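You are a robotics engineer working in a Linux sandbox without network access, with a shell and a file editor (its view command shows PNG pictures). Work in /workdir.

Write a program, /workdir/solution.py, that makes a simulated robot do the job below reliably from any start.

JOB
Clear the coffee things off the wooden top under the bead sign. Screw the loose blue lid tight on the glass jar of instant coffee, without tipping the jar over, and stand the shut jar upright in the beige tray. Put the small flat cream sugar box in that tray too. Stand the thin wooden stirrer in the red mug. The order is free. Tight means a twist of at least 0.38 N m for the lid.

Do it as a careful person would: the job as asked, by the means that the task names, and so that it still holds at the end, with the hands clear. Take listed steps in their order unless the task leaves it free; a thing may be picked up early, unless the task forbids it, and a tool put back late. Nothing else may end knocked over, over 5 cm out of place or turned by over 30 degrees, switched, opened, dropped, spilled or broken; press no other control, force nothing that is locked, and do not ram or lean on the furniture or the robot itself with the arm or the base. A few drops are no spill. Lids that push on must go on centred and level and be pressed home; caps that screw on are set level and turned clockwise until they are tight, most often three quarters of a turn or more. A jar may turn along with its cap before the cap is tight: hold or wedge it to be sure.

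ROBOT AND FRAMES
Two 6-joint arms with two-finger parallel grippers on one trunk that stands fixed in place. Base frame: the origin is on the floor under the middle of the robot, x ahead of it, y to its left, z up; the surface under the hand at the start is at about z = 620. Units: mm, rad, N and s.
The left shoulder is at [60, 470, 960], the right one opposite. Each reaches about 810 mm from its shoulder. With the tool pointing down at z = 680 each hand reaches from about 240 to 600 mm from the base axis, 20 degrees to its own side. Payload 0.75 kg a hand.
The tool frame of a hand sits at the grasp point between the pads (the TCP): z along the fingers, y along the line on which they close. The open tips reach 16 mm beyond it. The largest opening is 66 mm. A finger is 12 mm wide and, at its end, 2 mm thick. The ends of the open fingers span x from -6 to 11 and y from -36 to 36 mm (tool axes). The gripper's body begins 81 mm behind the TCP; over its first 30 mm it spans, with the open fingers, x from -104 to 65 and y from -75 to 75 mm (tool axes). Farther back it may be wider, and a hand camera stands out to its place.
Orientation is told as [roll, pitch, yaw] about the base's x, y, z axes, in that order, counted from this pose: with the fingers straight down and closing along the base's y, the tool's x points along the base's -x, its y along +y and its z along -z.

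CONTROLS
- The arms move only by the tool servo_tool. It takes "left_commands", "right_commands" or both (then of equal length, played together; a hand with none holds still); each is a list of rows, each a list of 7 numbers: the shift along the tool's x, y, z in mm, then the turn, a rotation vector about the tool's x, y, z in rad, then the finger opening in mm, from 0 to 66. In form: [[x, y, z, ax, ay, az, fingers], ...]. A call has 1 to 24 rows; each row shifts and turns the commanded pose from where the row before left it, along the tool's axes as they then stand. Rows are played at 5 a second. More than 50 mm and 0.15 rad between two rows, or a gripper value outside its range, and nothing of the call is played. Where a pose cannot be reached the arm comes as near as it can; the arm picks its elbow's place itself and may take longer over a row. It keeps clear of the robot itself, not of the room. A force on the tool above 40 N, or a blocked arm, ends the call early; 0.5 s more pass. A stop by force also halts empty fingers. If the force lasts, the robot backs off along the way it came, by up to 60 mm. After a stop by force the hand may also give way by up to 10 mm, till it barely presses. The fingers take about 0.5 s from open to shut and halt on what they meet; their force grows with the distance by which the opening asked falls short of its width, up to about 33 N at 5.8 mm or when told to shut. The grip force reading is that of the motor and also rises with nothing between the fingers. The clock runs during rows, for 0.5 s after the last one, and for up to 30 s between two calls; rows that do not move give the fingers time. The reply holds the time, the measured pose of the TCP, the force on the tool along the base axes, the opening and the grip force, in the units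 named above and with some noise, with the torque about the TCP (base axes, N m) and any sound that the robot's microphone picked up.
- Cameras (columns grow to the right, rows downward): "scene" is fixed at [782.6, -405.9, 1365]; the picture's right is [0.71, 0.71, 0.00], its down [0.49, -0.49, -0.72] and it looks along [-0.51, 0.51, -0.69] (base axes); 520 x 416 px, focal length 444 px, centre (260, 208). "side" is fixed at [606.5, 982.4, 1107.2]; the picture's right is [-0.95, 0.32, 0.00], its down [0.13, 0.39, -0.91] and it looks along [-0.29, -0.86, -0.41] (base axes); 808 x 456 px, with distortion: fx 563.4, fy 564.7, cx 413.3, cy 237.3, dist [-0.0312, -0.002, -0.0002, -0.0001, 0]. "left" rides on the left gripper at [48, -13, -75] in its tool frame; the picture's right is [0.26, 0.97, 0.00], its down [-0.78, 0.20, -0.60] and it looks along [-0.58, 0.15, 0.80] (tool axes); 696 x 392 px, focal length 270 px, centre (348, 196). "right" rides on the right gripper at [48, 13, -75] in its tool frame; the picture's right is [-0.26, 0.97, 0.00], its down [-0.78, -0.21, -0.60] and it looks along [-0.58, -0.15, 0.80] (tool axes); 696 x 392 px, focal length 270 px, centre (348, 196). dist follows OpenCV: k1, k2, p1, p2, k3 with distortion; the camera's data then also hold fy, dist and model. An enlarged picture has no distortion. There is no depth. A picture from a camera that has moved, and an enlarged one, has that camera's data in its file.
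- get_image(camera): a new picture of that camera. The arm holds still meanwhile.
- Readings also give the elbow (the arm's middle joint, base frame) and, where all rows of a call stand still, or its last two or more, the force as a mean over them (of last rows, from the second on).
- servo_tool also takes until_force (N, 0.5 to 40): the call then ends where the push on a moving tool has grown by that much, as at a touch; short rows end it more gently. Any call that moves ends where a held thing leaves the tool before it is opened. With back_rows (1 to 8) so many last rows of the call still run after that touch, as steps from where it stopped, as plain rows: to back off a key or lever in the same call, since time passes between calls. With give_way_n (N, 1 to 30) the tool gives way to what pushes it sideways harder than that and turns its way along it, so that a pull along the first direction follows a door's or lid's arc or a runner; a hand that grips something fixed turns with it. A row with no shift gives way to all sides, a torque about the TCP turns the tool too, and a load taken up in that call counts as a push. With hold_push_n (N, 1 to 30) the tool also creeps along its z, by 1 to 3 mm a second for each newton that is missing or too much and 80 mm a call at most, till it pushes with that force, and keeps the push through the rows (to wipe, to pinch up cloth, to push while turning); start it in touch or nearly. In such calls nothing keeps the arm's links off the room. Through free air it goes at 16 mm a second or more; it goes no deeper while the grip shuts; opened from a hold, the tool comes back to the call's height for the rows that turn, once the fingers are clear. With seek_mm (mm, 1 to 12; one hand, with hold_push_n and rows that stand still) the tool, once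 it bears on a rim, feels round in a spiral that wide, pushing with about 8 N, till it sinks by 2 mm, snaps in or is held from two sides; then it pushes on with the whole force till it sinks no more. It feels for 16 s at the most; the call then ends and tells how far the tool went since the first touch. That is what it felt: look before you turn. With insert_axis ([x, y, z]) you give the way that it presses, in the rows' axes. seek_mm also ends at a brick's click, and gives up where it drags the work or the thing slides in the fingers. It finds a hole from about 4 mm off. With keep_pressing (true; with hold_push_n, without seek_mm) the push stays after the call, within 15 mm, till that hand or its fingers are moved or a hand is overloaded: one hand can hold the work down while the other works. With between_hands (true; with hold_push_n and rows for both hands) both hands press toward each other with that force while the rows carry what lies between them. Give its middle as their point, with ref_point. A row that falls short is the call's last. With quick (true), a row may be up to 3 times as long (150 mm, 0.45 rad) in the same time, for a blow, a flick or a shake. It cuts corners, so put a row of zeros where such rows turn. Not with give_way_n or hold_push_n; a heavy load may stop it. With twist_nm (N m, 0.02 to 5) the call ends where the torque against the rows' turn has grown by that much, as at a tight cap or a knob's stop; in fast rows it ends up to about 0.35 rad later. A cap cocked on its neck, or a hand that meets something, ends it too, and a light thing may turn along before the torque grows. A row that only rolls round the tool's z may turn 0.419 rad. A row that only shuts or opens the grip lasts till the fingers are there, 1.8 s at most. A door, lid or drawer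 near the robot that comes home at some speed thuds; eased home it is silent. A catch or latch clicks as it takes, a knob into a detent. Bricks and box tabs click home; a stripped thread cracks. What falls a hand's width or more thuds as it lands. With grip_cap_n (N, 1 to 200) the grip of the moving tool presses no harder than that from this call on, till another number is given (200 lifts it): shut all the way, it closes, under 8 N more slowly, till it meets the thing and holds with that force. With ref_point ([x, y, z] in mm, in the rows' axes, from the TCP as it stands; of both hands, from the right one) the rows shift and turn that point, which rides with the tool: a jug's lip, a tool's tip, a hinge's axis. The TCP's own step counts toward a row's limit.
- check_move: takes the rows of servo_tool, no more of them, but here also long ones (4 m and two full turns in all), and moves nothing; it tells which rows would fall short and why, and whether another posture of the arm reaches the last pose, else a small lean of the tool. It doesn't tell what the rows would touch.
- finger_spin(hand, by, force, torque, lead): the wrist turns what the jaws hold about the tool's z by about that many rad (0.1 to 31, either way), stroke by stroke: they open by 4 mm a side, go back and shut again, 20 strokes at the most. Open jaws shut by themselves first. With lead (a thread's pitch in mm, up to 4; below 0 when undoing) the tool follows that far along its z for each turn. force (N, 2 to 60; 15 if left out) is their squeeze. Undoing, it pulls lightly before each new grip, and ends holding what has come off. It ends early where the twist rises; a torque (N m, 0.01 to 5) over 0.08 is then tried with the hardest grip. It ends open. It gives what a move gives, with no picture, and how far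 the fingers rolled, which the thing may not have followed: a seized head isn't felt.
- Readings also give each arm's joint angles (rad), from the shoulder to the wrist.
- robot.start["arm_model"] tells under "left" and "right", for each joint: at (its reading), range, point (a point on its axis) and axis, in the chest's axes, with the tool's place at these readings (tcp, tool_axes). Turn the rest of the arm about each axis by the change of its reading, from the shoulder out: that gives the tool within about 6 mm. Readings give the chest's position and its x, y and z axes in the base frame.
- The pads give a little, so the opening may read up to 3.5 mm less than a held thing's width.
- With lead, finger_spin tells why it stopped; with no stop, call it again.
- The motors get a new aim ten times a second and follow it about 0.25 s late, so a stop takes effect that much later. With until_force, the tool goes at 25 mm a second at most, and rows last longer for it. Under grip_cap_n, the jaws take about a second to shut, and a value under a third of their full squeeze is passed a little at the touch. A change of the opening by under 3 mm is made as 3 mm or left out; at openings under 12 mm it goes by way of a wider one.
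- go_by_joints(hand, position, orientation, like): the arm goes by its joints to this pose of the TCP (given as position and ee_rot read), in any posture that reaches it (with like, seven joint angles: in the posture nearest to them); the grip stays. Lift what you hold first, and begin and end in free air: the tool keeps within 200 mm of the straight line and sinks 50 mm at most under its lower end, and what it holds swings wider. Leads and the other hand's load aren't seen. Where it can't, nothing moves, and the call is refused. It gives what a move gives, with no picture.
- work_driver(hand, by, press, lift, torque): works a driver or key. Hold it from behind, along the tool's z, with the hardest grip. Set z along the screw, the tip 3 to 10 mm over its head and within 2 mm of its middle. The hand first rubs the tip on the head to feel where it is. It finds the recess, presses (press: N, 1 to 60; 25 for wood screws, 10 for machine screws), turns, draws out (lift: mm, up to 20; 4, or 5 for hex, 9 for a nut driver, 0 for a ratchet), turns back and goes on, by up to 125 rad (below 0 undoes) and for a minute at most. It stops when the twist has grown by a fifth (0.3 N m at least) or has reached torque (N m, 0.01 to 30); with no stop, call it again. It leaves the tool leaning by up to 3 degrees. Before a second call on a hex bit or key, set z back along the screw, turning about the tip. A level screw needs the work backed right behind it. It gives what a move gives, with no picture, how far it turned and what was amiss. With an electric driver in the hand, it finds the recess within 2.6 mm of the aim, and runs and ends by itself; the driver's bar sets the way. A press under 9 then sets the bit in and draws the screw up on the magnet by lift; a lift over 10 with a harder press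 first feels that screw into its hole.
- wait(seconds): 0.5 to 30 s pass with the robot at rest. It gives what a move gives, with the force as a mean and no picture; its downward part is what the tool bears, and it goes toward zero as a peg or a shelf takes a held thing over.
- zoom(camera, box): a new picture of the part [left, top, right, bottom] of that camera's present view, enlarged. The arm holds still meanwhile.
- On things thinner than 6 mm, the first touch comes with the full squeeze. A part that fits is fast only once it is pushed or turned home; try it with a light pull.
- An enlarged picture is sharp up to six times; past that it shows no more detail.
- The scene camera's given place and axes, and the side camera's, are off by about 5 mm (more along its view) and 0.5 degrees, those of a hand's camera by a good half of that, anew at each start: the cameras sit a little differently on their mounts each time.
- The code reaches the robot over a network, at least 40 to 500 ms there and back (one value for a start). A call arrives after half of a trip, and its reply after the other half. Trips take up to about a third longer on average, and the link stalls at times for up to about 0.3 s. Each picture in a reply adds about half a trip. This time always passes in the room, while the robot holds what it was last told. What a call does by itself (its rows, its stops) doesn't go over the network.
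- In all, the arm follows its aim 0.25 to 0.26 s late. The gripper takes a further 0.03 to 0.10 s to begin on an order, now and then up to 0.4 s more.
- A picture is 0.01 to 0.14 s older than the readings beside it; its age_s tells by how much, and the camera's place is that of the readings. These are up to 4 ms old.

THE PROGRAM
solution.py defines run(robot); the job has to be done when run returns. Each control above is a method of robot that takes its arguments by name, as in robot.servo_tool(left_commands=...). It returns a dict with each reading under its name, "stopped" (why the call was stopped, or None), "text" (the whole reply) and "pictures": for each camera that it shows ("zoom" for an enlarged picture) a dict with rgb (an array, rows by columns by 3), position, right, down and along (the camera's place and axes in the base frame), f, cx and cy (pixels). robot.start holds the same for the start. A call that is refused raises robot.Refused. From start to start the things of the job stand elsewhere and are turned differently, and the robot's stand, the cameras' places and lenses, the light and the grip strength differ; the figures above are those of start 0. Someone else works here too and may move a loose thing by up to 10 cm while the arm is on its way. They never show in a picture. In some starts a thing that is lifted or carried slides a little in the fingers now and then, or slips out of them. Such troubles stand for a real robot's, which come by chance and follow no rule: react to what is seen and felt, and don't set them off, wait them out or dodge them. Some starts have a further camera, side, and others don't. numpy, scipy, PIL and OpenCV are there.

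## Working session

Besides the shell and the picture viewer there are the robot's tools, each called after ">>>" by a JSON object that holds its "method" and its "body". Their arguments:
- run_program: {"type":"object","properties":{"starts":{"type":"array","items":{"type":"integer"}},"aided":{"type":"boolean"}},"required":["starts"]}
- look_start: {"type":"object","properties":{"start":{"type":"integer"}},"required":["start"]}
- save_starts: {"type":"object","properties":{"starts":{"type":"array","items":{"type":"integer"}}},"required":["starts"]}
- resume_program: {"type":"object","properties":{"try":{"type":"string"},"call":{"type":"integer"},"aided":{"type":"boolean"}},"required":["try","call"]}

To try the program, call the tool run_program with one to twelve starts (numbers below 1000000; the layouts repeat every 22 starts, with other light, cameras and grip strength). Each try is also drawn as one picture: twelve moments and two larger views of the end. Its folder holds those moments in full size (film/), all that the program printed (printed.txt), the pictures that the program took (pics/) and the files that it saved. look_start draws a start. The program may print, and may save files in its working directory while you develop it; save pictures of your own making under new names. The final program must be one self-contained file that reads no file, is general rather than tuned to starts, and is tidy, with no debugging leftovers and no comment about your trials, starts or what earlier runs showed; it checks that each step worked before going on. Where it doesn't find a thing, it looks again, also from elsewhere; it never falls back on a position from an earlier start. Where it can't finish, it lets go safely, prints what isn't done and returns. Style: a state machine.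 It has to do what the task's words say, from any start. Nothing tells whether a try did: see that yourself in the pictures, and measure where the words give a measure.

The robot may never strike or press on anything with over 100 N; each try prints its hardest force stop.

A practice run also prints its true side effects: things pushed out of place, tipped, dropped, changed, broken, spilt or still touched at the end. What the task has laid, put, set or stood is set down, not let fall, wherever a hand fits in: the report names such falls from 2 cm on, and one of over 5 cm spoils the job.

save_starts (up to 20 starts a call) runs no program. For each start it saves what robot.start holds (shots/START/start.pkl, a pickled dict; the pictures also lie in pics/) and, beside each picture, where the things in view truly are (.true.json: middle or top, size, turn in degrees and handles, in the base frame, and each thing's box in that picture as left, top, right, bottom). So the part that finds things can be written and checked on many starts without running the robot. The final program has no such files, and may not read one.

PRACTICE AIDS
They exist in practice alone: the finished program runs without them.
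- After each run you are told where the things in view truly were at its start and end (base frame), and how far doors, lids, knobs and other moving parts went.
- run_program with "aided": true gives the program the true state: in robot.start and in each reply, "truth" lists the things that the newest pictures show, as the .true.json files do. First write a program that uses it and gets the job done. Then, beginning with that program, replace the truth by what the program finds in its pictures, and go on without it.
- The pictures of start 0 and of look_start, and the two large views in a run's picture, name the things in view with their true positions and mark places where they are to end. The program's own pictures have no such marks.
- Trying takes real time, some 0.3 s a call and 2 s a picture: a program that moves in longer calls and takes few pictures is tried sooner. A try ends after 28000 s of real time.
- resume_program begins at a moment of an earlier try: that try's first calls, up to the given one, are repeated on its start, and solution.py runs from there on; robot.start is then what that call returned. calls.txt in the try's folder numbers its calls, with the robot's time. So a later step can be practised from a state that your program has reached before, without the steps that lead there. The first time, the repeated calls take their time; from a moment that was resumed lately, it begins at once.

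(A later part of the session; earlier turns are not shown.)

```bash
cd /workdir && wc -l src/*.py && cat src/10_base.py src/20_camera.py
```

```text
  332 src/10_base.py
  171 src/20_camera.py
  279 src/30_things.py
  265 src/40_plans.py
  263 src/50_skills.py
  146 src/60_job.py
 1456 total
"""Clears the coffee things off the wooden top.

The robot first photographs the top with both hand cameras, calibrates its arms on these pictures and finds the
things.  A state machine then screws the lid on the jar (the left hand turns, the right one wedges the jar), stands
the jar in the tray, lays the sugar box beside it and stands the stirrer in the mug.  Units: mm, rad, N.
"""
import contextlib
import itertools
from collections import Counter
from dataclasses import dataclass, replace
from functools import cached_property

import cv2
import numpy as np
from scipy.spatial.transform import Rotation

TABLE = 620.0                       # height of the wooden top
UP = np.array([0.0, 0.0, 1.0])
OPEN = 66.0                         # widest finger opening
TIP = 16.0                          # the fingertips reach this far beyond the TCP
PAD = 10.0                          # and the middle of the pads this far


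class Setback(Exception):
    """A step did not go as planned; the state machine looks again and decides anew."""


# ---------------------------------------------------------------------------------------------------- geometry

def rot_x(a):
    c, s = np.cos(a), np.sin(a)
    return np.array([[1, 0, 0], [0, c, -s], [0, s, c]])


def rot_y(a):
    c, s = np.cos(a), np.sin(a)
    return np.array([[c, 0, s], [0, 1, 0], [-s, 0, c]])


def rot_z(a):
    c, s = np.cos(a), np.sin(a)
    return np.array([[c, -s, 0], [s, c, 0], [0, 0, 1]])


def from_rotvec(vector):
    return Rotation.from_rotvec(vector).as_matrix()


def to_rotvec(matrix):
    return Rotation.from_matrix(matrix).as_rotvec()


def wrap(angle):
    return (angle + np.pi) % (2 * np.pi) - np.pi


def unit(vectors):
    return vectors / np.linalg.norm(vectors, axis=-1, keepdims=True)


def heading(angle):
    return np.array([np.cos(angle), np.sin(angle), 0.0])


def at_height(point, z):
    return np.array([point[0], point[1], z], float)


def apart(a, b):
    """Distance between two points as seen from above."""
    return float(np.hypot(a[0] - b[0], a[1] - b[1]))


DOWN = np.diag([-1.0, 1.0, -1.0])   # tool axes with the fingers straight down


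def tool_axes(roll, pitch, yaw):
    return rot_z(yaw) @ rot_y(pitch) @ rot_x(roll) @ DOWN


# -------------------------------------------------------------------------------------------------------- arms

class Chain:
    """Kinematics of one arm, from its joint readings q.  A pose is (position, axes) of the TCP.

    The error holds the six joints' offsets from their readings, the shoulder's shift and the tilt of its stand.
    """
    UPPER, CRANK, FORE, HAND = np.hypot(60, 300), np.arctan2(60, 300), 300.0, 199.7
    FLANGE = np.array([[0.0, 0, 1], [0, 1, 0], [-1, 0, 0]])
    LOWEST = np.array([-2.9, -1.7, 0.1, -2.85, -1.7, -2.9])       # joint ranges with room for friction
    HIGHEST = np.array([2.9, 1.215, 3.0, 2.85, 2.05, 2.9])
    REACH = 563.0                                                 # of the wrist, from the shoulder

    def __init__(self, side, error=np.zeros(11)):
        self.sign = 1 if side == "right" else -1
        self.offset = error[:6]
        self.shoulder = np.array([60.0, -470.0 * self.sign, 960.0]) + error[6:9]
        self.stand = from_rotvec([*error[9:], 0])

    def links(self, q):
        """The pose at q, and a point on the axis and the axis of each joint."""
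        q = q + self.offset
        waist = self.stand @ rot_z(self.sign * q[0])
        upper = waist @ rot_y(q[1])
        fore = upper @ rot_y(q[2] - np.pi / 2)
        bent = fore @ rot_x(self.sign * q[3])
        hand = bent @ rot_y(q[4]) @ rot_x(self.sign * q[5])
        elbow = self.shoulder + upper @ [60, 0, 300]
        wrist = elbow + fore[:, 0] * self.FORE
        points = np.array([self.shoulder, self.shoulder, elbow, wrist, wrist, wrist])
        axes = np.array([self.sign * waist[:, 2], upper[:, 1], fore[:, 1], self.sign * fore[:, 0], bent[:, 1],
                         self.sign * hand[:, 0]])
        return (wrist + hand[:, 0] * self.HAND, hand @ self.FLANGE), points, axes

    def forward(self, q):
        return self.links(q)[0]

    def inverse(self, pose, near=np.zeros(6)):
        """The joint readings for a pose, with the forearm's roll as close as can be to that in near."""
        position, axes = self.stand.T @ (pose[0] - self.shoulder), self.stand.T @ pose[1]
        wrist = position - self.HAND * axes[:, 2]
        azimuth, out = np.arctan2(wrist[1], wrist[0]), np.hypot(wrist[0], wrist[1])
        cos = min(1.0, (wrist @ wrist - self.UPPER ** 2 - self.FORE ** 2) / (2 * self.UPPER * self.FORE))
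        bend = np.arccos(cos)
        rise = np.arctan2(out, wrist[2]) - np.arctan2(self.FORE * np.sin(bend), self.UPPER + self.FORE * cos)
        m = (rot_z(azimuth) @ rot_y(rise + bend - np.pi / 2)).T @ axes @ self.FLANGE.T
        roll = self.sign * np.arctan2(m[1, 0], -m[2, 0])
        if abs(wrap(roll + np.pi) - near[3]) < abs(roll - near[3]):
            roll = wrap(roll + np.pi)
        m = rot_x(self.sign * roll).T @ m
        return np.array([self.sign * azimuth, rise - self.CRANK, bend + self.CRANK, roll,
                         np.arctan2(-m[2, 0], m[0, 0]), self.sign * np.arctan2(-m[1, 2], m[1, 1])]) - self.offset

    def allows(self, pose, q, spare):
        """Whether the arm reaches a pose with so many mm to spare, its joints in range and its wrist bent."""
        stretch = np.linalg.norm(pose[0] - self.HAND * pose[1][:, 2] - self.shoulder) + spare
        in_range = np.minimum(q - self.LOWEST, self.HIGHEST - q).min() > spare / 500
        return stretch <= self.REACH and in_range and abs(q[4]) > 0.15

    def azimuth(self, point):
        return np.arctan2(point[1] - self.shoulder[1], point[0] - self.shoulder[0])

    def pose_of(self, stance):
        """The pose for a stance [x, y, z, lean, swing], in which the fingers close along a level line.

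        x, y and z give the middle of the pads; lean tips the fingers forward from straight down, and swing turns
        that forward direction away from the line that leads out from the shoulder.
        """
        axes = rot_z(self.azimuth(stance) + stance[4]) @ rot_y(-stance[3]) @ DOWN
        return stance[:3] - PAD * axes[:, 2], axes

    def forward_of(self, stance):
        return heading(self.azimuth(stance) + stance[4])


def between(stances, step):
    """Stances along the straight legs through the given ones, so many mm apart."""
    yield stances[0]
    for start, end in itertools.pairwise(stances):
        count = int(max(np.linalg.norm((end - start)[:3]) / step, np.linalg.norm((end - start)[3:]) / 0.13)) + 1
        yield from np.linspace(start, end, count + 1)[1:]


def raised(stance, height):
    return stance + [0, 0, height, 0, 0]


def shifted(stance, shift):
    return stance + [*shift, 0, 0]


class Link:
    """The robot with its newest readings and both arms."""

    def __init__(self, robot):
        self.robot, self.reply = robot, robot.start
        self.left, self.right = Arm(self, "left"), Arm(self, "right")
        self.arms = (self.left, self.right)

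    def call(self, tool, **arguments):
        """Runs a tool that gives readings and tells why it was stopped, if it was."""
        try:
            self.reply = getattr(self.robot, tool)(**arguments)
        except self.robot.Refused as refusal:
            raise Setback(f"{tool} was refused: {refusal}") from refusal
        if self.reply["stopped"]:
            for arm in self.arms:
                arm.command, arm.lead, arm.load = arm.read_pose(), np.zeros(6), 0.0
        return self.reply["stopped"]


class Arm:
    """One arm, driven to true poses in spite of its faulty readings, soft joints and friction."""
    STIFFNESS = np.array([43, 265, 227, 10.4, 37, 10.4])          # N m / rad

    def __init__(self, link, side):
        self.link, self.side = link, side
        self.stated = Chain(side)           # the arm as its servo and its readings take it to be
        self.chain = Chain(side)            # the arm as it is
        self.command = self.read_pose()     # the pose that the servo aims at, in its own terms
        self.lead = np.zeros(6)             # how far that aim runs ahead of the joints to overcome friction
        self.bias = np.zeros((2, 6))        # learnt part of the joints' lag, when rising and when falling
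        self.load = 0.0                     # downward force to exert; below zero, a weight to bear
        self.opening = OPEN
        self.eye = Eye(self, link.robot.start["pictures"][side])

    def reading(self, name):
        return np.array(self.link.reply[f"{self.side}_{name}"], float)

    def read_pose(self):
        return self.reading("position"), tool_axes(*self.reading("ee_rot"))

    def joints(self, pose=None):
        """Joint readings, sharpened by the pose reading where the wrist is not stretched."""
        coarse = np.delete(self.reading("joint angles"), 2)
        fine = self.stated.inverse(pose or self.read_pose(), coarse)
        return fine if abs(coarse[4]) > 0.2 else coarse

    def pose(self):
        return self.chain.forward(self.joints())

    def stance(self):
        position, axes = self.pose()
        pads, forward = position + PAD * axes[:, 2], np.cross(axes[:, 1], UP)
        swing = wrap(np.arctan2(forward[1], forward[0]) - self.chain.azimuth(pads))
        return np.array([*pads, np.arctan2(axes[:, 2] @ forward, -axes[2, 2]), swing])

    def width(self):
        return float(self.reading("grip_width"))

    def lag(self, q):
        """By how much the joints come to rest beyond their aim, after rising and after falling."""
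        points = self.chain.links(q)[1]
        out = apart(points[3], points[0]) - 330
        return self.bias + [[-0.0025, 0.002 + 2e-5 * out, -0.003, -0.002, -0.004, -0.003],
                            [0.0025, 0.033 + 5e-5 * out, 0.011, 0.002, 0.005, 0.003]]

    def aim(self, q):
        """The pose to command so that the joints rest at q and the tool exerts its load."""
        (position, _), points, axes = self.chain.links(q)
        torques = np.cross(axes, position - points) @ UP * -self.load / 1000
        return self.stated.forward(q + self.lead + torques / self.STIFFNESS)

    def play(self, aims, rest=0, **options):
        """Commands these poses one after the other, then rests for so many rows; tells why it was stopped."""
        rows = []
        for position, axes in aims:
            shift, turn = position - self.command[0], to_rotvec(self.command[1].T @ axes)
            count = int(max(np.linalg.norm(shift) / 49, np.linalg.norm(turn) / 0.148)) + 1
            for i in range(count):
                frame = self.command[1] @ from_rotvec(turn * i / count)
                rows.append([*(frame.T @ shift / count).tolist(), *(turn / count).tolist(), self.opening])
            self.command = position, axes
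        rows += [[0, 0, 0, 0, 0, 0, self.opening]] * rest
        for first in range(0, len(rows), 24):
            stopped = self.link.call("servo_tool", **{f"{self.side}_commands": rows[first:first + 24]}, **options)
            if stopped:
                return stopped
        return None

    def follow(self, poses, rest=0, free=True):
        """Goes through true poses.  In free air it also learns from where the joints end."""
        passed, aims, trend = self.joints(), [], np.zeros(6)
        for pose in poses:
            q = self.chain.inverse(pose, passed)
            moves = np.abs(q - passed) > 0.0007
            trend = np.where(moves, np.sign(q - passed), trend)
            rising, falling = self.lag(q)
            self.lead = np.where(moves, np.where(trend > 0, -rising, -falling), self.lead)
            passed = np.where(moves, q, passed)
            aims.append(self.aim(q))
        stopped = self.play(aims, rest)
        if stopped:
            raise Setback(f"the {self.side} arm was stopped: {stopped}")
        if free:
            miss = np.clip(self.joints() - q, -0.006, 0.006)
            self.bias = np.clip(self.bias + 0.5 * miss * [trend > 0, trend < 0], -0.008, 0.008)

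    def line(self, pose, step=35.0, **options):
        """Goes straight to a pose, by so many mm a row."""
        position, axes = self.pose()
        shift, turn = pose[0] - position, to_rotvec(axes.T @ pose[1])
        count = int(max(np.linalg.norm(shift) / step, np.linalg.norm(turn) / 0.11)) + 1
        self.follow([(position + shift * t, axes @ from_rotvec(turn * t)) for t in np.arange(1, count + 1) / count],
                    **options)

    def move(self, *stances, step=35.0, **options):
        """Goes through stances, by so many mm a row."""
        path = list(between([self.stance(), *stances], step))[1:]
        self.follow([self.chain.pose_of(stance) for stance in path], **options)

    def settle(self, pose, tolerance=1.0, tries=5):
        """Corrects the last millimetres till the TCP rests at the pose."""
        for _ in range(tries):
            if np.abs(self.pose()[0] - pose[0]).max() < tolerance:
                break
            self.follow([pose], rest=1)

    def press(self, poses, load, **options):
        """Goes through true poses while bearing on something with a load; tells why it was stopped."""
        q, aims = self.joints(), []
        for pose, self.load in zip(poses, np.broadcast_to(load, len(poses))):
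            q = self.chain.inverse(pose, q)
            aims.append(self.aim(q))
        return self.play(aims, **options)

    def jump(self, pose):
        """Goes by the joints to a pose, through free air, in stages that keep the tool from dipping."""
        start, end = self.joints(), self.chain.inverse(pose)
        lowest = min(self.pose()[0][2], pose[0][2])
        for q in np.linspace(start, end, int(np.abs(end - start)[:5].max() / 0.8) + 2)[1:]:
            passing = self.chain.forward(q)[0]
            q[1] -= max(lowest - passing[2], 0) / apart(passing, self.chain.shoulder)
            position, axes = self.stated.forward(q)
            stopped = self.link.call("go_by_joints", hand=self.side, position=position.tolist(),
                                     orientation=Rotation.from_matrix(axes @ DOWN).as_euler("xyz").tolist(),
                                     like=np.insert(q, 2, 0).tolist())
            if stopped:
                raise Setback(f"the {self.side} arm was stopped: {stopped}")
            self.command, self.lead = (position, axes), q - self.joints()

    def go(self, stance):
        self.jump(self.chain.pose_of(stance))

    def grip(self, opening, force=200):
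        """Moves the fingers, which press no harder than force, and gives their width."""
        self.opening = float(opening)
        self.play([], rest=3, grip_cap_n=force)
        return self.width()

    def shoot(self):
        return Shot(self.eye, self.link.robot.get_image(camera=self.side)["pictures"][self.side])

# ----------------------------------------------------------------------------------------------------- cameras

def camera_axes(picture):
    u, _, v = np.linalg.svd(np.array([picture["right"], picture["down"], picture["along"]]).T)
    return u @ v


class Eye:
    """A hand camera: its stated mount on the tool, the mount's error, and how it renders the scene."""

    def __init__(self, arm, picture):
        self.arm = arm
        self.place = np.array([48.0, 13.0 * arm.chain.sign, -75.0])
        self.axes = arm.read_pose()[1].T @ camera_axes(picture)
        self.error = np.zeros(6)            # shift and turn of the true mount, in the tool's axes
        self.clear = None                   # pixels that the open fingers do not cover
        self.wood = None                    # colour of the wooden top

    def pose(self, q, chain, error):
        position, axes = chain.forward(q)
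        return position + axes @ (self.place + error[:3]), axes @ from_rotvec(error[3:]) @ self.axes


class Shot:
    """A picture of a hand camera with the joint readings at which it was taken."""

    def __init__(self, eye, picture):
        self.eye, self.rgb, self.focal = eye, picture["rgb"], picture["f"]
        self.centre = np.array([picture["cx"], picture["cy"]]) - 0.5
        axes = camera_axes(picture) @ eye.axes.T
        self.joints = eye.arm.joints((picture["position"] - axes @ eye.place, axes))

    def camera(self):
        return self.eye.pose(self.joints, self.eye.arm.chain, self.eye.error)

    def rays(self, pixels):
        """Directions of pixels in the camera's axes."""
        return unit(np.c_[(pixels - self.centre) / self.focal, np.ones(len(pixels))])

    def project(self, points):
        position, axes = self.camera()
        local = (points - position) @ axes
        return self.centre + self.focal * local[..., :2] / np.maximum(local[..., 2:], 1e-3)

    def sample(self, image, pixels):
        """An image's values at a table of pixels, and which of these pixels are in sight."""
        pixels = pixels.clip(-1e4, 1e4).astype(np.float32)
        return (cv2.remap(image, pixels, None, cv2.INTER_LINEAR),
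                cv2.remap(self.eye.clear, pixels, None, cv2.INTER_NEAREST) > 0)

    @cached_property
    def tints(self):
        """How much lighter, redder and yellower than the wood each pixel is, as logarithms."""
        ratio = (cv2.GaussianBlur(self.rgb.astype(np.float32), (0, 0), 0.9) + 4) / (self.eye.wood + 4)
        red, green, blue = np.log(ratio, dtype=np.float32).transpose(2, 0, 1)
        return (red + green + blue) / 3, red - green, green - blue


def learn_look(eye, shots):
    """Learns which pixels the fingers, dark in nearly all shots, leave clear, and the colour of the wood."""
    light = np.percentile([cv2.GaussianBlur(shot.rgb.max(2), (0, 0), 1.5) for shot in shots], 70, axis=0)
    bright = cv2.threshold(light.astype(np.uint8), 0, 1, cv2.THRESH_OTSU)[1]
    eye.clear = cv2.erode(bright, np.ones((9, 9), np.uint8))
    x, y = np.mgrid[300:680:4, -300:200:4]
    samples = [shot.sample(shot.rgb, shot.project(np.dstack([x, y, np.full(x.shape, TABLE)]))) for shot in shots]
    eye.wood = np.median(np.vstack([colours[seen] for colours, seen in samples]), axis=0)


class Calibration:
    """Finds the errors of both arms and of their cameras' mounts from features that the shots share.

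    Matching rays have to meet, and most meet on the wooden top or on the floor.
    """
    SPREAD = np.tile([0.02, 0.008, 0.008, 0.04, 0.04, 0.04, 3, 3, 3, 0.007, 0.007, 3, 3, 3, 0.005, 0.005, 0.005], 2)

    def __init__(self, arms, shots):
        self.arms, self.shots = arms, shots
        self.features = [self.detect(shot) for shot in shots]
        self.unknowns = np.zeros(len(self.SPREAD))
        self.pairs = None                   # for each match: its two shots, its two rays and its likely height

    @staticmethod
    def detect(shot):
        """Rays and looks of the strongest features on the wood and of those elsewhere, under their likely heights."""
        sift = cv2.SIFT_create(contrastThreshold=0.003, enable_precise_upscale=True)
        points, looks = sift.detectAndCompute(cv2.cvtColor(shot.rgb, cv2.COLOR_RGB2GRAY), shot.eye.clear)
        pixels, looks = np.array([point.pt for point in points]), np.sqrt(looks / looks.sum(1, keepdims=True))
        wood = is_wood(*(cv2.GaussianBlur(tint, (0, 0), 1.8) for tint in shot.tints)) > 0.3
        wood = cv2.erode(wood.astype(np.uint8), np.ones((9, 9), np.uint8))
        order = np.argsort([-point.response for point in points])
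        on_wood = wood[pixels[order, 1].astype(int), pixels[order, 0].astype(int)] > 0
        groups = {TABLE: order[on_wood][:1000], 0.0: order[~on_wood][:1000]}
        return {level: (shot.rays(pixels[group]), looks[group]) for level, group in groups.items() if len(group) > 1}

    def models(self, unknowns):
        return {arm: (Chain(arm.side, part[:11]), part[11:]) for arm, part in zip(self.arms, np.split(unknowns, 2))}

    def cameras(self, unknowns):
        models = self.models(unknowns)
        poses = [shot.eye.pose(shot.joints, *models[shot.eye.arm]) for shot in self.shots]
        return np.array([pose[0] for pose in poses]), np.array([pose[1] for pose in poses])

    def match(self, gate, ratio):
        """Pairs of features that look alike and whose rays pass within the angle gate of each other."""
        places, axes = self.cameras(self.unknowns)
        pairs = []
        for (i, j), level in itertools.product(itertools.combinations(range(len(self.shots)), 2), (TABLE, 0.0)):
            if level not in self.features[i] or level not in self.features[j]:
                continue
            (rays_i, looks_i), (rays_j, looks_j) = self.features[i][level], self.features[j][level]
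            a, b, base = rays_i @ axes[i].T, rays_j @ axes[j].T, unit(places[j] - places[i])
            likeness = looks_i @ looks_j.T
            likeness *= np.abs(unit(np.cross(base, a)).astype(np.float32) @ b.T.astype(np.float32)) < gate
            likeness *= (a @ base)[:, None] > b @ base - gate
            own, best = np.arange(len(a)), likeness.argmax(1)
            first, mutual = likeness[own, best], likeness.argmax(0)[best] == own
            likeness[own, best] = 0
            good = mutual & (first > 0.9) & (1 - first < ratio ** 2 * (1 - likeness.max(1)))
            pairs.append(np.c_[np.tile([i, j], (good.sum(), 1)), rays_i[good], rays_j[best[good]],
                               np.full(good.sum(), level)])
        self.pairs = np.vstack(pairs)

    def misses(self, unknowns):
        """For each pair, in pixels: how far its rays miss each other, and how far they miss its likely height."""
        places, axes = self.cameras(unknowns)
        (i, j), level = self.pairs[:, :2].astype(int).T, self.pairs[:, 8]
        a = np.einsum("nij,nj->ni", axes[i], self.pairs[:, 2:5])
        b = np.einsum("nij,nj->ni", axes[j], self.pairs[:, 5:8])
        across_a, across_b = np.cross(places[j] - places[i], a), np.cross(places[j] - places[i], b)
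        gap = (across_a * b).sum(1) / np.sqrt((across_a ** 2 + across_b ** 2).sum(1))
        spot = sum(places[k] + ray * ((level - places[k, 2]) / np.minimum(ray[:, 2], -0.05))[:, None]
                   for k, ray in ((i, a), (j, b))) / 2
        parallax = np.arccos((unit(spot - places[i]) * unit(spot - places[j])).sum(1).clip(-1, 1))
        depth = (parallax - np.arccos((a * b).sum(1).clip(-1, 1))) / np.sqrt(2)
        return np.array([gap, depth]) * self.shots[0].focal

    def improve(self, scale, with_levels):
        """One robust Gauss-Newton step, in which misses beyond scale count less and less."""
        misses = self.misses(self.unknowns)
        weights = np.cumprod(1 / (1 + (misses / scale) ** 2), axis=0) * [[1], [with_levels]] / max(0.5, scale / 2)
        slopes = np.array([((self.misses(self.unknowns + nudge) - misses) * weights).ravel() / 1e-3
                           for nudge in np.diag(self.SPREAD * 1e-3)])
        pull = slopes @ (misses * weights).ravel() + self.unknowns / self.SPREAD
        self.unknowns = self.unknowns - self.SPREAD * np.linalg.solve(slopes @ slopes.T + np.eye(len(pull)), pull)
        return (np.abs(misses[0]) < 0.7).mean()

    def apply(self):
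        """Calibrates the arms and gives the share of the pairs that bear the result out."""
        self.match(0.25, 0.75)
        for scale in (20, 15, 10, 7, 5, 4, 3, 2, 2, 1.5, 1, 1):
            self.improve(scale, False)
        self.match(0.012, 0.8)
        for scale in (4, 3, 2, 1.5, 1, 1, 0.7, 0.7, 0.5, 0.5, 0.5, 0.5):
            share = self.improve(scale, True)
        for arm, model in self.models(self.unknowns).items():
            arm.chain, arm.eye.error = model
        return share


# Views for the survey, as x, y outward, z, roll, pitch and yaw of the right hand; the left hand's are mirrored.
VIEWS = [(340, 260, 980, 0, 0.25, 0), (300, 170, 1000, 0.15, 0.2, 0.45), (450, 200, 960, 0, 0.1, -0.1),
         (400, 170, 910, -0.2, 0.35, -0.7), (330, 340, 900, 0.25, 0.1, -0.5), (470, 330, 1010, 0.35, 0.3, 0.5),
         (360, 250, 900, -0.15, -0.15, 1.1), (300, 330, 1000, 0.1, -0.2, 0.3)]


def view_pose(arm, view):
    x, y, z, roll, pitch, yaw = view
    sign = arm.chain.sign
    return np.array([x, 40.0 - sign * y, z]), tool_axes(sign * roll, pitch, sign * yaw)
```

```bash
cd /workdir && cat src/30_things.py
```

```text
# ------------------------------------------------------------------------------------------------------ things

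def ramp(value, zero, one):
    return np.clip((value - zero) / (one - zero), 0, 1)


# Each of these rates pixels from 0 to 1 by their tints against the wood.

def is_wood(light, red, yellow):
    return ramp(np.hypot(red, yellow), 0.09, 0.04) * ramp(yellow - red, 0.09, 0.05) * ramp(light, -0.6, -0.4)


def is_blue(light, red, yellow):
    return ramp(yellow, -0.15, -0.4) * ramp(light - (red + 2 * yellow) / 3, -0.9, -0.55)


def is_red(light, red, yellow):
    return ramp(red, 0.05, 0.35)


def is_mug(light, red, yellow):
    grey = ramp(red, -0.04, -0.09) * ramp(yellow, -0.03, -0.08) * ramp(yellow, -0.35, -0.25) * ramp(light, -0.8, -0.5)
    return np.maximum(is_red(light, red, yellow), 0.6 * grey)


def is_coffee(light, red, yellow):
    return ramp(light, -0.2, -0.55) * ramp(red, 0.25, 0.1) * (1 - is_blue(light, red, yellow))


def is_cream(light, red, yellow):
    return ramp(red, -0.03, -0.09) * ramp(yellow, -0.01, -0.05) * ramp(yellow, -0.25, -0.15) * ramp(light, -0.2, 0.0)


def is_beige(light, red, yellow):
    return ramp(yellow - red, 0.04, 0.09) * ramp(light, -0.8, -0.5)


def is_straw(light, red, yellow):
    return ramp(yellow - red, 0.01, 0.06) * ramp(red, -0.11, -0.07) * ramp(light, -0.4, -0.2)


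def greyness(light, red, yellow):
    """An open scale, on which the rim of the glass stands out against both wood and coffee."""
    return -light - 4 * red - 1.5 * yellow


@dataclass(frozen=True)
class Look:
    """How a thing shows in a picture."""
    body: object                        # rates the pixels that may belong to it
    edge: object                        # rates the pixels along its outline
    depth: float                        # that outline reaches so far down from its top
    inset: float = 0.0                  # and lies so far inside its footprint
    line: float = 0.0                   # width of the outline where it is a line, as that of glass is


@dataclass(frozen=True)
class Grip:
    """How a thing is held: the pads' height above its foot, the range of widths that they read, and so on."""
    height: float
    widths: tuple
    force: float = 200.0
    weight: float = 0.0
    opening: float = OPEN


@dataclass(frozen=True)
class Thing:
    """A prism over a rectangle with rounded corners: half its straight sides, and the corners' radius."""
    name: str
    half: tuple
    radius: float
    height: float
    look: Look = None
    grip: Grip = None
    x: float = 0.0
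    y: float = 0.0
    foot: float = TABLE
    roll: float = 0.0
    pitch: float = 0.0
    yaw: float = 0.0

    @property
    def base(self):
        return np.array([self.x, self.y, self.foot])

    @property
    def top(self):
        return np.array([self.x, self.y, self.foot + self.height])

    @property
    def axes(self):
        return from_rotvec([self.roll, self.pitch, 0]) @ rot_z(self.yaw)

    @property
    def is_round(self):
        return not any(self.half)

    @property
    def size(self):
        """Radius of the circle round its footprint."""
        return np.hypot(*self.half) + self.radius

    def at(self, point, **changes):
        return replace(self, x=float(point[0]), y=float(point[1]), **changes)

    def moved(self, by):
        """The thing after a small shift and turn about its foot, given as six numbers."""
        return self.at(self.base + by[:3], foot=self.foot + by[2],
                       roll=self.roll + by[3], pitch=self.pitch + by[4], yaw=self.yaw + by[5])

    def outside(self, points):
        """How far points lie outside its footprint; below zero inside."""
        beyond = np.abs((points[..., :2] - self.base[:2]) @ rot_z(self.yaw)[:2, :2]) - self.half
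        return np.linalg.norm(np.maximum(beyond, 0), axis=-1) + np.minimum(beyond.max(-1), 0) - self.radius

    def ring(self, level, inset=0.0):
        """Points round its corners, so far above its foot."""
        angles = (np.arange(48) + 0.5) * np.pi / 24
        normals = np.c_[np.cos(angles), np.sin(angles)]
        flat = np.sign(normals) * self.half + normals * (self.radius - inset)
        return np.c_[flat, np.full(48, level)] @ self.axes.T + self.base


LID = Thing("lid", (0, 0), 32.5, 26.0, Look(is_blue, is_blue, 26, 1.0), Grip(14.5, (61, 65.3)))
JAR = Thing("jar", (0, 0), 40.0, 163.0, Look(is_coffee, greyness, 0, 11.8, 2.0), Grip(152, (55, 64), weight=4.5))
SHUT_JAR = Thing("jar", (0, 0), 40.0, 167.0, Look(is_coffee, is_blue, 24, 8.5), Grip(156, (61, 65.3), weight=4.5))
MUG = Thing("mug", (0, 0), 39.0, 95.0, Look(is_mug, is_red, 95))
HANDLE = Thing("handle", (14, 0), 7.0, 85.0)
BOX = Thing("sugar box", (29, 19), 1.0, 12.0, Look(is_cream, is_cream, 0, 0.8), Grip(9.5, (34, 63), force=7))
STIRRER = Thing("stirrer", (64, 4), 1.0, 4.0, Look(is_straw, is_straw, 4), Grip(6.5, (1.5, 12), force=15, opening=36))
TRAY = Thing("tray", (126, 96), 4.0, 40.0, Look(is_beige, is_beige, 40))
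TRAY_WALL, TRAY_FLOOR, MUG_FLOOR = 8.0, TABLE + 4, TABLE + 6

CELL = 3.0
GRID = np.mgrid[150:790:CELL, -560:700:CELL].transpose(1, 2, 0)


def plan_view(shots, rate, level):
    """The mean rating that the shots give each cell of the grid at that height; near shots count more."""
    total, count = np.zeros(GRID.shape[:2], np.float32), np.full(GRID.shape[:2], 1e-6, np.float32)
    points = np.dstack([GRID, np.full(GRID.shape[:2], level)])
    for shot in shots:
        rating, seen = shot.sample(rate(*shot.tints), shot.project(points))
        weight = seen * np.minimum(1, 400 / np.linalg.norm(points - shot.camera()[0], axis=-1)) ** 3
        total += rating * weight
        count += weight
    return total / count


def average(view, mask):
    """The mean of a plan view over a mask, for each place of the mask."""
    return cv2.filter2D(view, -1, (mask / mask.sum()).astype(np.float32), borderType=cv2.BORDER_CONSTANT).clip(0)


def spot(thing, shots, tray=None):
    """The likeliest place of a thing and its score: filled with its colour, with bare ground round it."""
    def ground_view(is_ground):
        return plan_view(shots, lambda *tints: is_ground(*tints) * (1 - thing.look.body(*tints)), TABLE)

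    levels = np.linspace(0, min(thing.height, 110), 3) if thing.height > 20 else [thing.height / 2]
    body = np.mean([plan_view(shots, thing.look.body, TABLE + level) for level in levels], axis=0)
    ground = np.where(tray.outside(GRID) < 0, ground_view(is_beige), ground_view(is_wood)) if tray else ground_view(is_wood)
    reach = (thing.size + 24) // CELL * CELL
    cells = np.mgrid[-reach:reach + 1:CELL, -reach:reach + 1:CELL].transpose(1, 2, 0)
    allowed = (GRID[..., 0] > 220) & (GRID[..., 0] < 730)
    best = 0.0, thing
    for yaw in [0.0] if thing.is_round else np.arange(0, np.pi, np.pi / 40):
        outside = thing.at((0, 0), yaw=yaw).outside(cells)
        around = (outside > 4) & (outside < 20)
        one_side = cells @ heading(yaw + np.pi / 2)[:2] > 0
        sides = [around & one_side, around & ~one_side] if thing.height < 20 else [around]
        bare = np.min([average(ground, side) for side in sides], axis=0)
        score = average(body, outside < 0) * bare ** (0.5 if thing.size < 100 else 0.15)
        cell = np.unravel_index((score * allowed).argmax(), score.shape)
        if score[cell] > best[0]:
            foot = TRAY_FLOOR if tray and tray.outside(GRID[cell]) < 0 else TABLE
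            best = float(score[cell]), thing.at(GRID[cell], yaw=yaw, foot=foot)
    return best


def outline(thing, shot):
    """Points of a thing on its outline in a shot, and the outline's outward normals there."""
    corners = np.vstack([thing.ring(thing.height - down, thing.look.inset) for down in (0, thing.look.depth)])
    hull = corners[cv2.convexHull(shot.project(corners).astype(np.float32), returnPoints=False)[:, 0]]
    hull = np.vstack([hull, hull[:1]])
    sides = np.diff(shot.project(hull), axis=0)
    run = np.r_[0, np.linalg.norm(sides, axis=1).cumsum()]
    marks = (np.arange(120) + 0.5) / 120 * run[-1]
    normals = unit(sides[np.searchsorted(run, marks) - 1] @ [[0, -1], [1, 0]])
    return np.array([np.interp(marks, run, coordinate) for coordinate in hull.T]).T, normals


def refine(thing, shots, span=8.0, ways=None):
    """Moves a thing till its outline lies on the edges in the shots; tells what share of it does.

    The ways are the shifts and turns that it may make, each of about 1 mm; if not given, those on the table.
    """
    if ways is None:
        ways = np.eye(6)[:2] if thing.is_round else np.diag([1, 1, 0, 0, 0, 1 / thing.size])[[0, 1, 5]]
    images = [thing.look.edge(*shot.tints) for shot in shots]
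    reach = 10 if len(ways) < 3 else 6
    step = span / reach
    while step > 0.1:
        trials = np.array(list(itertools.product(np.arange(-reach, reach + 1) * step, repeat=len(ways)))) @ ways
        contrasts, in_sight = [], []
        for shot, image in zip(shots, images):
            points, normals = outline(thing, shot)
            pixels = shot.project(points + trials[:, None, :3] + np.cross(trials[:, None, 3:], points - thing.base))
            scale = shot.focal / np.linalg.norm(thing.top - shot.camera()[0])
            across = normals * max(1.5, max(step, thing.look.line) * scale)
            (inner, on, outer), seen = zip(*(shot.sample(image, pixels + side * across) for side in (-1, 0, 1)))
            contrasts.append((on - np.maximum(inner, outer)).clip(-0.1, 0.4) if thing.look.line else inner - outer)
            in_sight.append(np.all(seen, axis=0))
        contrast, in_sight = np.hstack(contrasts), np.hstack(in_sight)
        best = (contrast * in_sight).sum(1).argmax()
        thing, step, reach = thing.moved(trials[best]), step / 3, 3
    return float((contrast[best, in_sight[best]] > 0.12).sum() / max(in_sight[best].sum(), 60)), thing


def in_space(thing, shot):
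    """Ways for refine in which a thing also nears or leaves the camera."""
    sight = thing.top - shot.camera()[0]
    return np.c_[[[1, 0, 0], [0, 1, 0], sight / abs(sight[2])], np.zeros((3, 3))]


def shares(rate, shots, points):
    """For each shot that shows most of the points, their mean rating."""
    samples = (shot.sample(rate(*shot.tints), shot.project(points)[None]) for shot in shots)
    return [float(rating[seen].mean()) for rating, seen in samples if seen.mean() > 0.5]


def core(thing, levels, inset):
    """Points that fill a thing at these heights above its foot, up to so far from its side."""
    cells = thing.base + np.mgrid[-160:161:4, -160:161:4, 0:1].reshape(3, -1).T
    return np.vstack([cells[thing.outside(cells) < -inset] + UP * level for level in levels])


def has_gone(thing, shots):
    """Whether bare wood shows where a thing stood."""
    points = core(thing, np.array([0.2, 0.8]) * min(thing.height, 95), 9)
    return max(shares(is_wood, shots, points), default=0) > 0.25


def locate(thing, shots, tray=None):
    """The thing where the shots show it, on the wood or in the tray, or None."""
    score, thing = spot(thing, shots, tray)
    quality, thing = (1.0, thing) if thing.look.line else refine(thing, shots, max(8.0, 0.6 * thing.height, thing.size / 4))
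    print(f"   {thing.name} {thing.foot:.0f} score {score:.2f} quality {quality:.2f} {thing.base.round(1)}")  # DEV
    return thing if score > 0.2 and quality > 0.55 else None


def find_handle(mug, shots):
    """The handle, where the shots show the most red beside the mug."""
    yaws = np.arange(36) * np.pi / 18
    points = np.array([[mug.base + out * heading(yaw) + UP * level for out in (56, 64, 72) for level in range(20, 80, 6)]
                       for yaw in yaws])
    redness = np.zeros(len(yaws))
    for shot in shots:
        red = is_red(*shot.tints)
        cv2.fillConvexPoly(red, shot.project(outline(replace(mug, radius=43), shot)[0]).round().astype(np.int32), 0)
        rating, seen = shot.sample(red, shot.project(points))
        redness += (rating * seen).mean(1)
    return HANDLE.at(mug.base + 57 * heading(yaws[redness.argmax()]), yaw=yaws[redness.argmax()])


def find_lid_on(jar, shots):
    """The lid if it lies or sits on the jar, else None."""
    quality, lid = refine(LID.at(jar.base, foot=jar.top[2] - 11), shots, 16, np.eye(6)[:3])
    print(f"   lid on jar quality {quality:.2f} {lid.base.round(1)}")  # DEV
    return lid if quality > 0.45 else None


def holds_stirrer(mug, shots):
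    """Whether the stirrer shows against the grey inside of the mug."""
    straw = shares(is_straw, shots, core(mug, [mug.height], 9))
    print("   in mug", np.round(straw, 2))  # DEV
    return np.median(straw or [0]) > 0.03
```

```bash
cd /workdir && cat src/40_plans.py
```

```text
# ------------------------------------------------------------------------------------------------------- plans

HIGH = 880.0                        # above this height the hands are clear of all things
MARGINS = (24.0, 12.0, 4.0)         # clearances to plan with, the safest first
LEANS = (0.0, 0.2, 0.35, 0.5, 0.6, 0.7, 0.85, 1.0)
LIFTS = ((18, 34, 58, 85), (120, 190, 260))
SWINGS = sorted(np.arange(-7, 8) * 0.38, key=abs)
FURNITURE = [Thing("robot's bench", (140, 700), 0.0, 212.0, x=38), Thing("drawers", (100, 900), 0.0, 275.0, x=875),
             Thing("coffee machine", (150, 150), 0.0, 285.0, x=710, y=-530)]
SPOTS = np.mgrid[305:530:15, -40:330:15].reshape(2, -1).T        # where things may be put down for a while

# Balls that cover the hand, as x, y, z and radius in the tool's axes; for a finger, y counts from its pad.
PALM = np.array([[0, y, -98, 18] for y in (-58, -30, 0, 30, 58)]
                + [[50, -10, -85, 18], [50, 10, -85, 18], [28, 0, -108, 22], [-45, 0, -106, 25], [-82, 0, -108, 26],
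                   [0, 0, -140, 42], [0, 0, -200, 40]], float)
FINGER = np.array([[0, 2, 11, 5], [0, 4, -4, 10], [0, 6, -28, 16], [0, 8, -58, 21]], float)


def way_in(chain, thing, stance):
    """The stances that lead to a grasp: from high up to two close views, and on to the thing.

    Round things nearly fill the open fingers, which therefore come down beside them and slide over them.
    """
    beside = shifted(stance, -22 * chain.forward_of(stance))
    view = shifted(beside, -85 * chain.pose_of(stance)[1][:, 2])
    gate = raised(view, max(0.0, HIGH - view[2]))
    if thing.is_round:
        return [gate, view, raised(beside, 32), beside, stance]
    return [gate, view, raised(stance, 25), raised(stance, 18), stance]


def way_to_wedge(chain, jar):
    """The stances in which the nearly level fingers come in under the lid, astride the jar's shoulder."""
    stance = np.array([jar.x, jar.y, jar.foot, 1.35, 0.0])
    return [shifted(stance, UP * height - short * chain.forward_of(stance))
            for short, height in ((135, 250), (80, 200), (50, 136), (8, 136))]


def middle_grasps(thing, leans=LEANS):
    return [np.array([thing.x, thing.y, thing.foot + thing.grip.height, lean, swing])
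            for lean in leans for swing in SWINGS]


def box_grasps(chain, box):
    """Stances for the box, the best first.  Far off it may be taken askew, by its near part or across its length."""
    ranked = set()
    turns = ((0, 0, 0), (0, 0.28, 0.4), (0, 0.52, 0.9), (np.pi / 2, 0, 1.2), (np.pi / 2, 0.12, 1.8))
    for (across, askew, cost), sign, end, short, lean in itertools.product(turns, (1, -1), (0, np.pi), (0, 11), LEANS):
        facing = box.yaw + across + end
        pinch = box.base + UP * box.grip.height - short * heading(facing)
        ranked.add((cost + lean + short / 30, *pinch, lean, wrap(facing + sign * askew - chain.azimuth(pinch))))
    return np.array(sorted(ranked))[:, 1:]


@dataclass
class Transfer:
    """A plan to take a thing in one stance, lift it, and leave it in another stance."""
    arm: Arm
    thing: Thing
    pick: np.ndarray
    lift: float
    place: np.ndarray
    target: Thing

    def legs(self):
        """The ways on which the thing is carried.  From one to the next, high up, the arm goes by its joints."""
        level = self.pick[2] + self.lift
        up, down = [self.pick, raised(self.pick, self.lift)], [raised(self.place, level - self.place[2]), self.place]
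        return [up, down] if level > HIGH else [up + down]


@dataclass
class Capping:
    """A plan to take the lid in this stance and screw it on the jar."""
    pick: np.ndarray


@dataclass
class Tightening:
    """A plan to take the lid on the jar in this stance, wedge the jar and turn the lid tight."""
    pick: np.ndarray


class Room:
    """The things that are in the way, and the moves that clear them by a margin."""

    def __init__(self, things, margin):
        self.things, self.margin = list(things), margin

    def without(self, *things):
        return Room([other for other in self.things if other.name not in {thing.name for thing in things}], self.margin)

    def changed(self, thing):
        return Room([*self.without(thing).things, thing], self.margin)

    def sideways(self, points):
        """For each thing: how far points lie beside it, and the height of its top.  Of the tray, the wall counts."""
        for thing in self.things + FURNITURE:
            out = thing.outside(points)
            yield np.maximum(out, -out - TRAY_WALL if thing.name == TRAY.name else 0), thing.top[2]

    def has_space(self, thing):
        """Whether a thing can stand at its place, which is in the tray if its foot is."""
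        in_tray = any(other.name == TRAY.name and other.outside(thing.base) < 0 for other in self.things)
        return (in_tray == (thing.foot == TRAY_FLOOR)
                and all(out > thing.size + self.margin for out, _ in self.without(thing).sideways(thing.base)))

    def admits(self, arm, stances, opening=OPEN):
        """Whether the arm can pass through these stances."""
        path, q = [], np.zeros(6)
        for stance in between(stances, 30):
            pose = arm.chain.pose_of(stance)
            q = arm.chain.inverse(pose, q)
            if not arm.chain.allows(pose, q, self.margin / 2):
                return False
            path.append((pose, q))
        fingers = FINGER + [0, opening / 2, 0, 0]
        hand = np.vstack([PALM, fingers, fingers * [1, -1, 1, 1]])
        balls = []
        for (position, axes), q in path:
            elbow, wrist = arm.chain.links(q)[1][2:4]
            balls.append(np.vstack([position + hand[:, :3] @ axes.T, wrist + np.outer([0.2, 0.45], elbow - wrist)]))
        balls, radii = np.array(balls), np.r_[hand[:, 3], 38, 38]
        return all((np.hypot(out, np.maximum(balls[..., 2] - top, 0)) > radii + self.margin).all()
                   for out, top in self.sideways(balls))

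    def can_grasp(self, arm, thing, stance):
        way = way_in(arm.chain, thing, stance)
        return all(self.without(thing).admits(arm, part, thing.grip.opening) for part in (way[-1:], way))

    def grasps(self, arm, thing, lean):
        """The stances with this lean in which the arm can take or leave a thing by its middle."""
        return (stance for stance in middle_grasps(thing, [lean]) if self.can_grasp(arm, thing, stance))

    def least_lift(self, thing, end):
        """By how much a thing has to be lifted to clear what lies on the straight way to end."""
        crossed = [top for out, top in self.without(thing).sideways(np.linspace(thing.base, end[:3], 60))
                   if out.min() < thing.size + max(self.margin, 10)]
        return max([thing.foot, *crossed]) - thing.foot + 12

    def can_do(self, plan):
        first, *others = plan.legs()
        return all(self.without(plan.thing).admits(plan.arm, leg, plan.thing.grip.opening)
                   for leg in [way_in(plan.arm.chain, plan.thing, plan.pick) + first, *others])

    def transfer(self, arm, thing, stances, targets):
        """A plan that takes a thing in the first possible of the stances to the first possible target, or None.

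        Low ways come first, so that what slips out does not fall far.
        """
        picks = {}
        for stance in stances:
            if len(picks.get(stance[3], ())) < 2 and self.can_grasp(arm, thing, stance):
                picks.setdefault(stance[3], []).append(stance)
        for lifts, lean, target in itertools.product(LIFTS, picks, targets):
            enough = [lift for lift in lifts if lift >= self.least_lift(thing, target.base)]
            places = self.grasps(arm, target, lean) if enough else ()
            for lift, place, pick in itertools.product(enough, places, picks[lean]):
                plan = Transfer(arm, thing, pick, lift, place, target)
                if self.can_do(plan):
                    return plan
        return None

    def spots(self, thing, near):
        """The thing at each free spot of the table, the closest to near first."""
        placed = (thing.at(point, foot=TABLE) for point in sorted(SPOTS, key=lambda point: apart(point, near)))
        return [other for other in placed if self.has_space(other)]

    def spots_in(self, tray, thing, side):
        """The thing at each free spot in the tray, beginning at the end that lies toward side."""
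        best = tray.base + 58 * heading(tray.yaw) * np.sign(heading(tray.yaw) @ side)
        points = tray.base + np.mgrid[-84:85:14, -42:43:14, 0:1].reshape(3, -1).T @ rot_z(tray.yaw).T
        placed = (thing.at(point, foot=TRAY_FLOOR) for point in sorted(points, key=lambda point: apart(point, best)))
        return [other for other in placed if self.has_space(other)]


class Planner:
    """Chooses how to do each part of the job, from where the things are.  Each choice is None if there is no way."""
    BENCH = (365.0, 95.0)               # about here both hands can best work on the jar

    def __init__(self, link, things, margin):
        self.left, self.right = link.arms
        self.things, self.room = things, Room(things.values(), margin)

    def is_handy(self, thing):
        """Whether the upright left hand has room to work above a thing."""
        return apart(thing.base, self.left.chain.shoulder) < 545 - self.room.margin / 2

    def box_to_tray(self):
        box = self.things[BOX.name]
        spots = self.room.spots_in(self.things[TRAY.name], box, heading(-np.pi / 3))
        return self.room.transfer(self.left, box, box_grasps(self.left.chain, box), spots)

    def box_relay(self):
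        """Brings the box to where the left hand can take it with ease."""
        box = self.things[BOX.name]
        spots = [spot for spot in self.room.spots(box, self.BENCH)
                 if self.is_handy(spot) and apart(box.base, self.BENCH) > apart(spot.base, self.BENCH) + 25]
        plans = (self.room.transfer(arm, box, box_grasps(arm.chain, box), spots) for arm in (self.left, self.right))
        return next(filter(None, plans), None)

    def suits_capping(self, jar, margin):
        """Whether the left hand can turn a lid on the jar at this place while the right one wedges it."""
        way = way_to_wedge(self.right.chain, jar)
        shoulder_angle = self.right.chain.inverse(self.right.chain.pose_of(way[-1]))[1]
        return (jar.foot == TABLE and apart(jar.base, self.left.chain.shoulder) < 540 - margin
                and shoulder_angle < 1.11 - margin / 800
                and Room(self.room.things, margin).without(JAR, LID).admits(self.right, way))

    def lid_grasp(self, room=None, lid=None):
        """The stance in which the left hand takes the lid upright."""
        lid, room = lid or self.things[LID.name], room or self.room
        return next((room.without(JAR) if lid.foot > TRAY_FLOOR else room).grasps(self.left, lid, 0.0), None)

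    def lid_relay(self, room=None):
        """Brings the lid to where the left hand can take it upright."""
        lid, room = self.things[LID.name], room or self.room
        spots = [spot for spot in room.spots(lid, lid.base) if self.is_handy(spot)
                 and apart(spot.base, lid.base) > 10 and self.lid_grasp(room, spot) is not None]
        plans = [room.transfer(arm, lid, middle_grasps(lid), spots) for arm in (self.left, self.right)]
        return min(filter(None, plans), key=lambda plan: plan.lift / 100 + plan.pick[3], default=None)

    def jar_shift(self):
        """Brings the jar to where it can be capped and does not block the lid."""
        jar = self.things[JAR.name]
        spots = [spot for spot in self.room.spots(jar, self.BENCH) if self.suits_capping(spot, self.room.margin)]
        for spot in spots:
            plan = (self.room.transfer(self.left, jar, middle_grasps(jar), [spot])
                    or self.room.transfer(self.right, jar, middle_grasps(jar), [spot]))
            room = self.room.changed(spot)
            if plan and (LID.name not in self.things or self.lid_grasp(room) is not None or self.lid_relay(room)):
                return plan
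        return None

    def lid_to_jar(self):
        """The next step toward a tight lid."""
        jar = self.things[JAR.name]
        if not self.suits_capping(jar, self.room.margin / 2 - 3):
            return self.jar_shift()
        if LID.name not in self.things:
            swing = self.right.chain.azimuth(jar.base) - self.left.chain.azimuth(jar.base) - 0.75
            return Tightening(np.array([jar.x, jar.y, jar.foot + jar.grip.height, 0.0, swing]))
        pick = self.lid_grasp()
        return Capping(pick) if pick is not None else self.lid_relay() or self.jar_shift()

    def jar_to_tray(self):
        jar = self.things[JAR.name]
        spots = self.room.spots_in(self.things[TRAY.name], jar, heading(2 * np.pi / 3))
        return self.room.transfer(self.left, jar, middle_grasps(jar), spots)

    def stirrer_to_mug(self):
        """Takes the stirrer by one end and tips the hand till the other end hangs into the mug."""
        stirrer, mug = self.things[STIRRER.name], self.things[MUG.name]
        for tipping, arm, lean, end in itertools.product((1.45, 1.3, 1.15), (self.right, self.left),
                                                         (-0.35, -0.15, 0.0, 0.2), (0, np.pi)):
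            pinch = stirrer.base + 52 * heading(stirrer.yaw + end) + UP * stirrer.grip.height
            pick = np.array([*pinch, lean, wrap(stirrer.yaw + end - arm.chain.azimuth(pinch))])
            for swing in SWINGS if self.room.can_grasp(arm, stirrer, pick) else ():
                place = np.array([mug.x, mug.y, MUG_FLOOR + 4 + 117 * np.sin(tipping), lean + tipping, swing])
                place = shifted(place, 72 * np.cos(tipping) * arm.chain.forward_of(place))
                plan = Transfer(arm, stirrer, pick, 300, place, stirrer.at(mug.base, foot=MUG_FLOOR))
                if self.room.can_do(plan):
                    return plan
        return None
```

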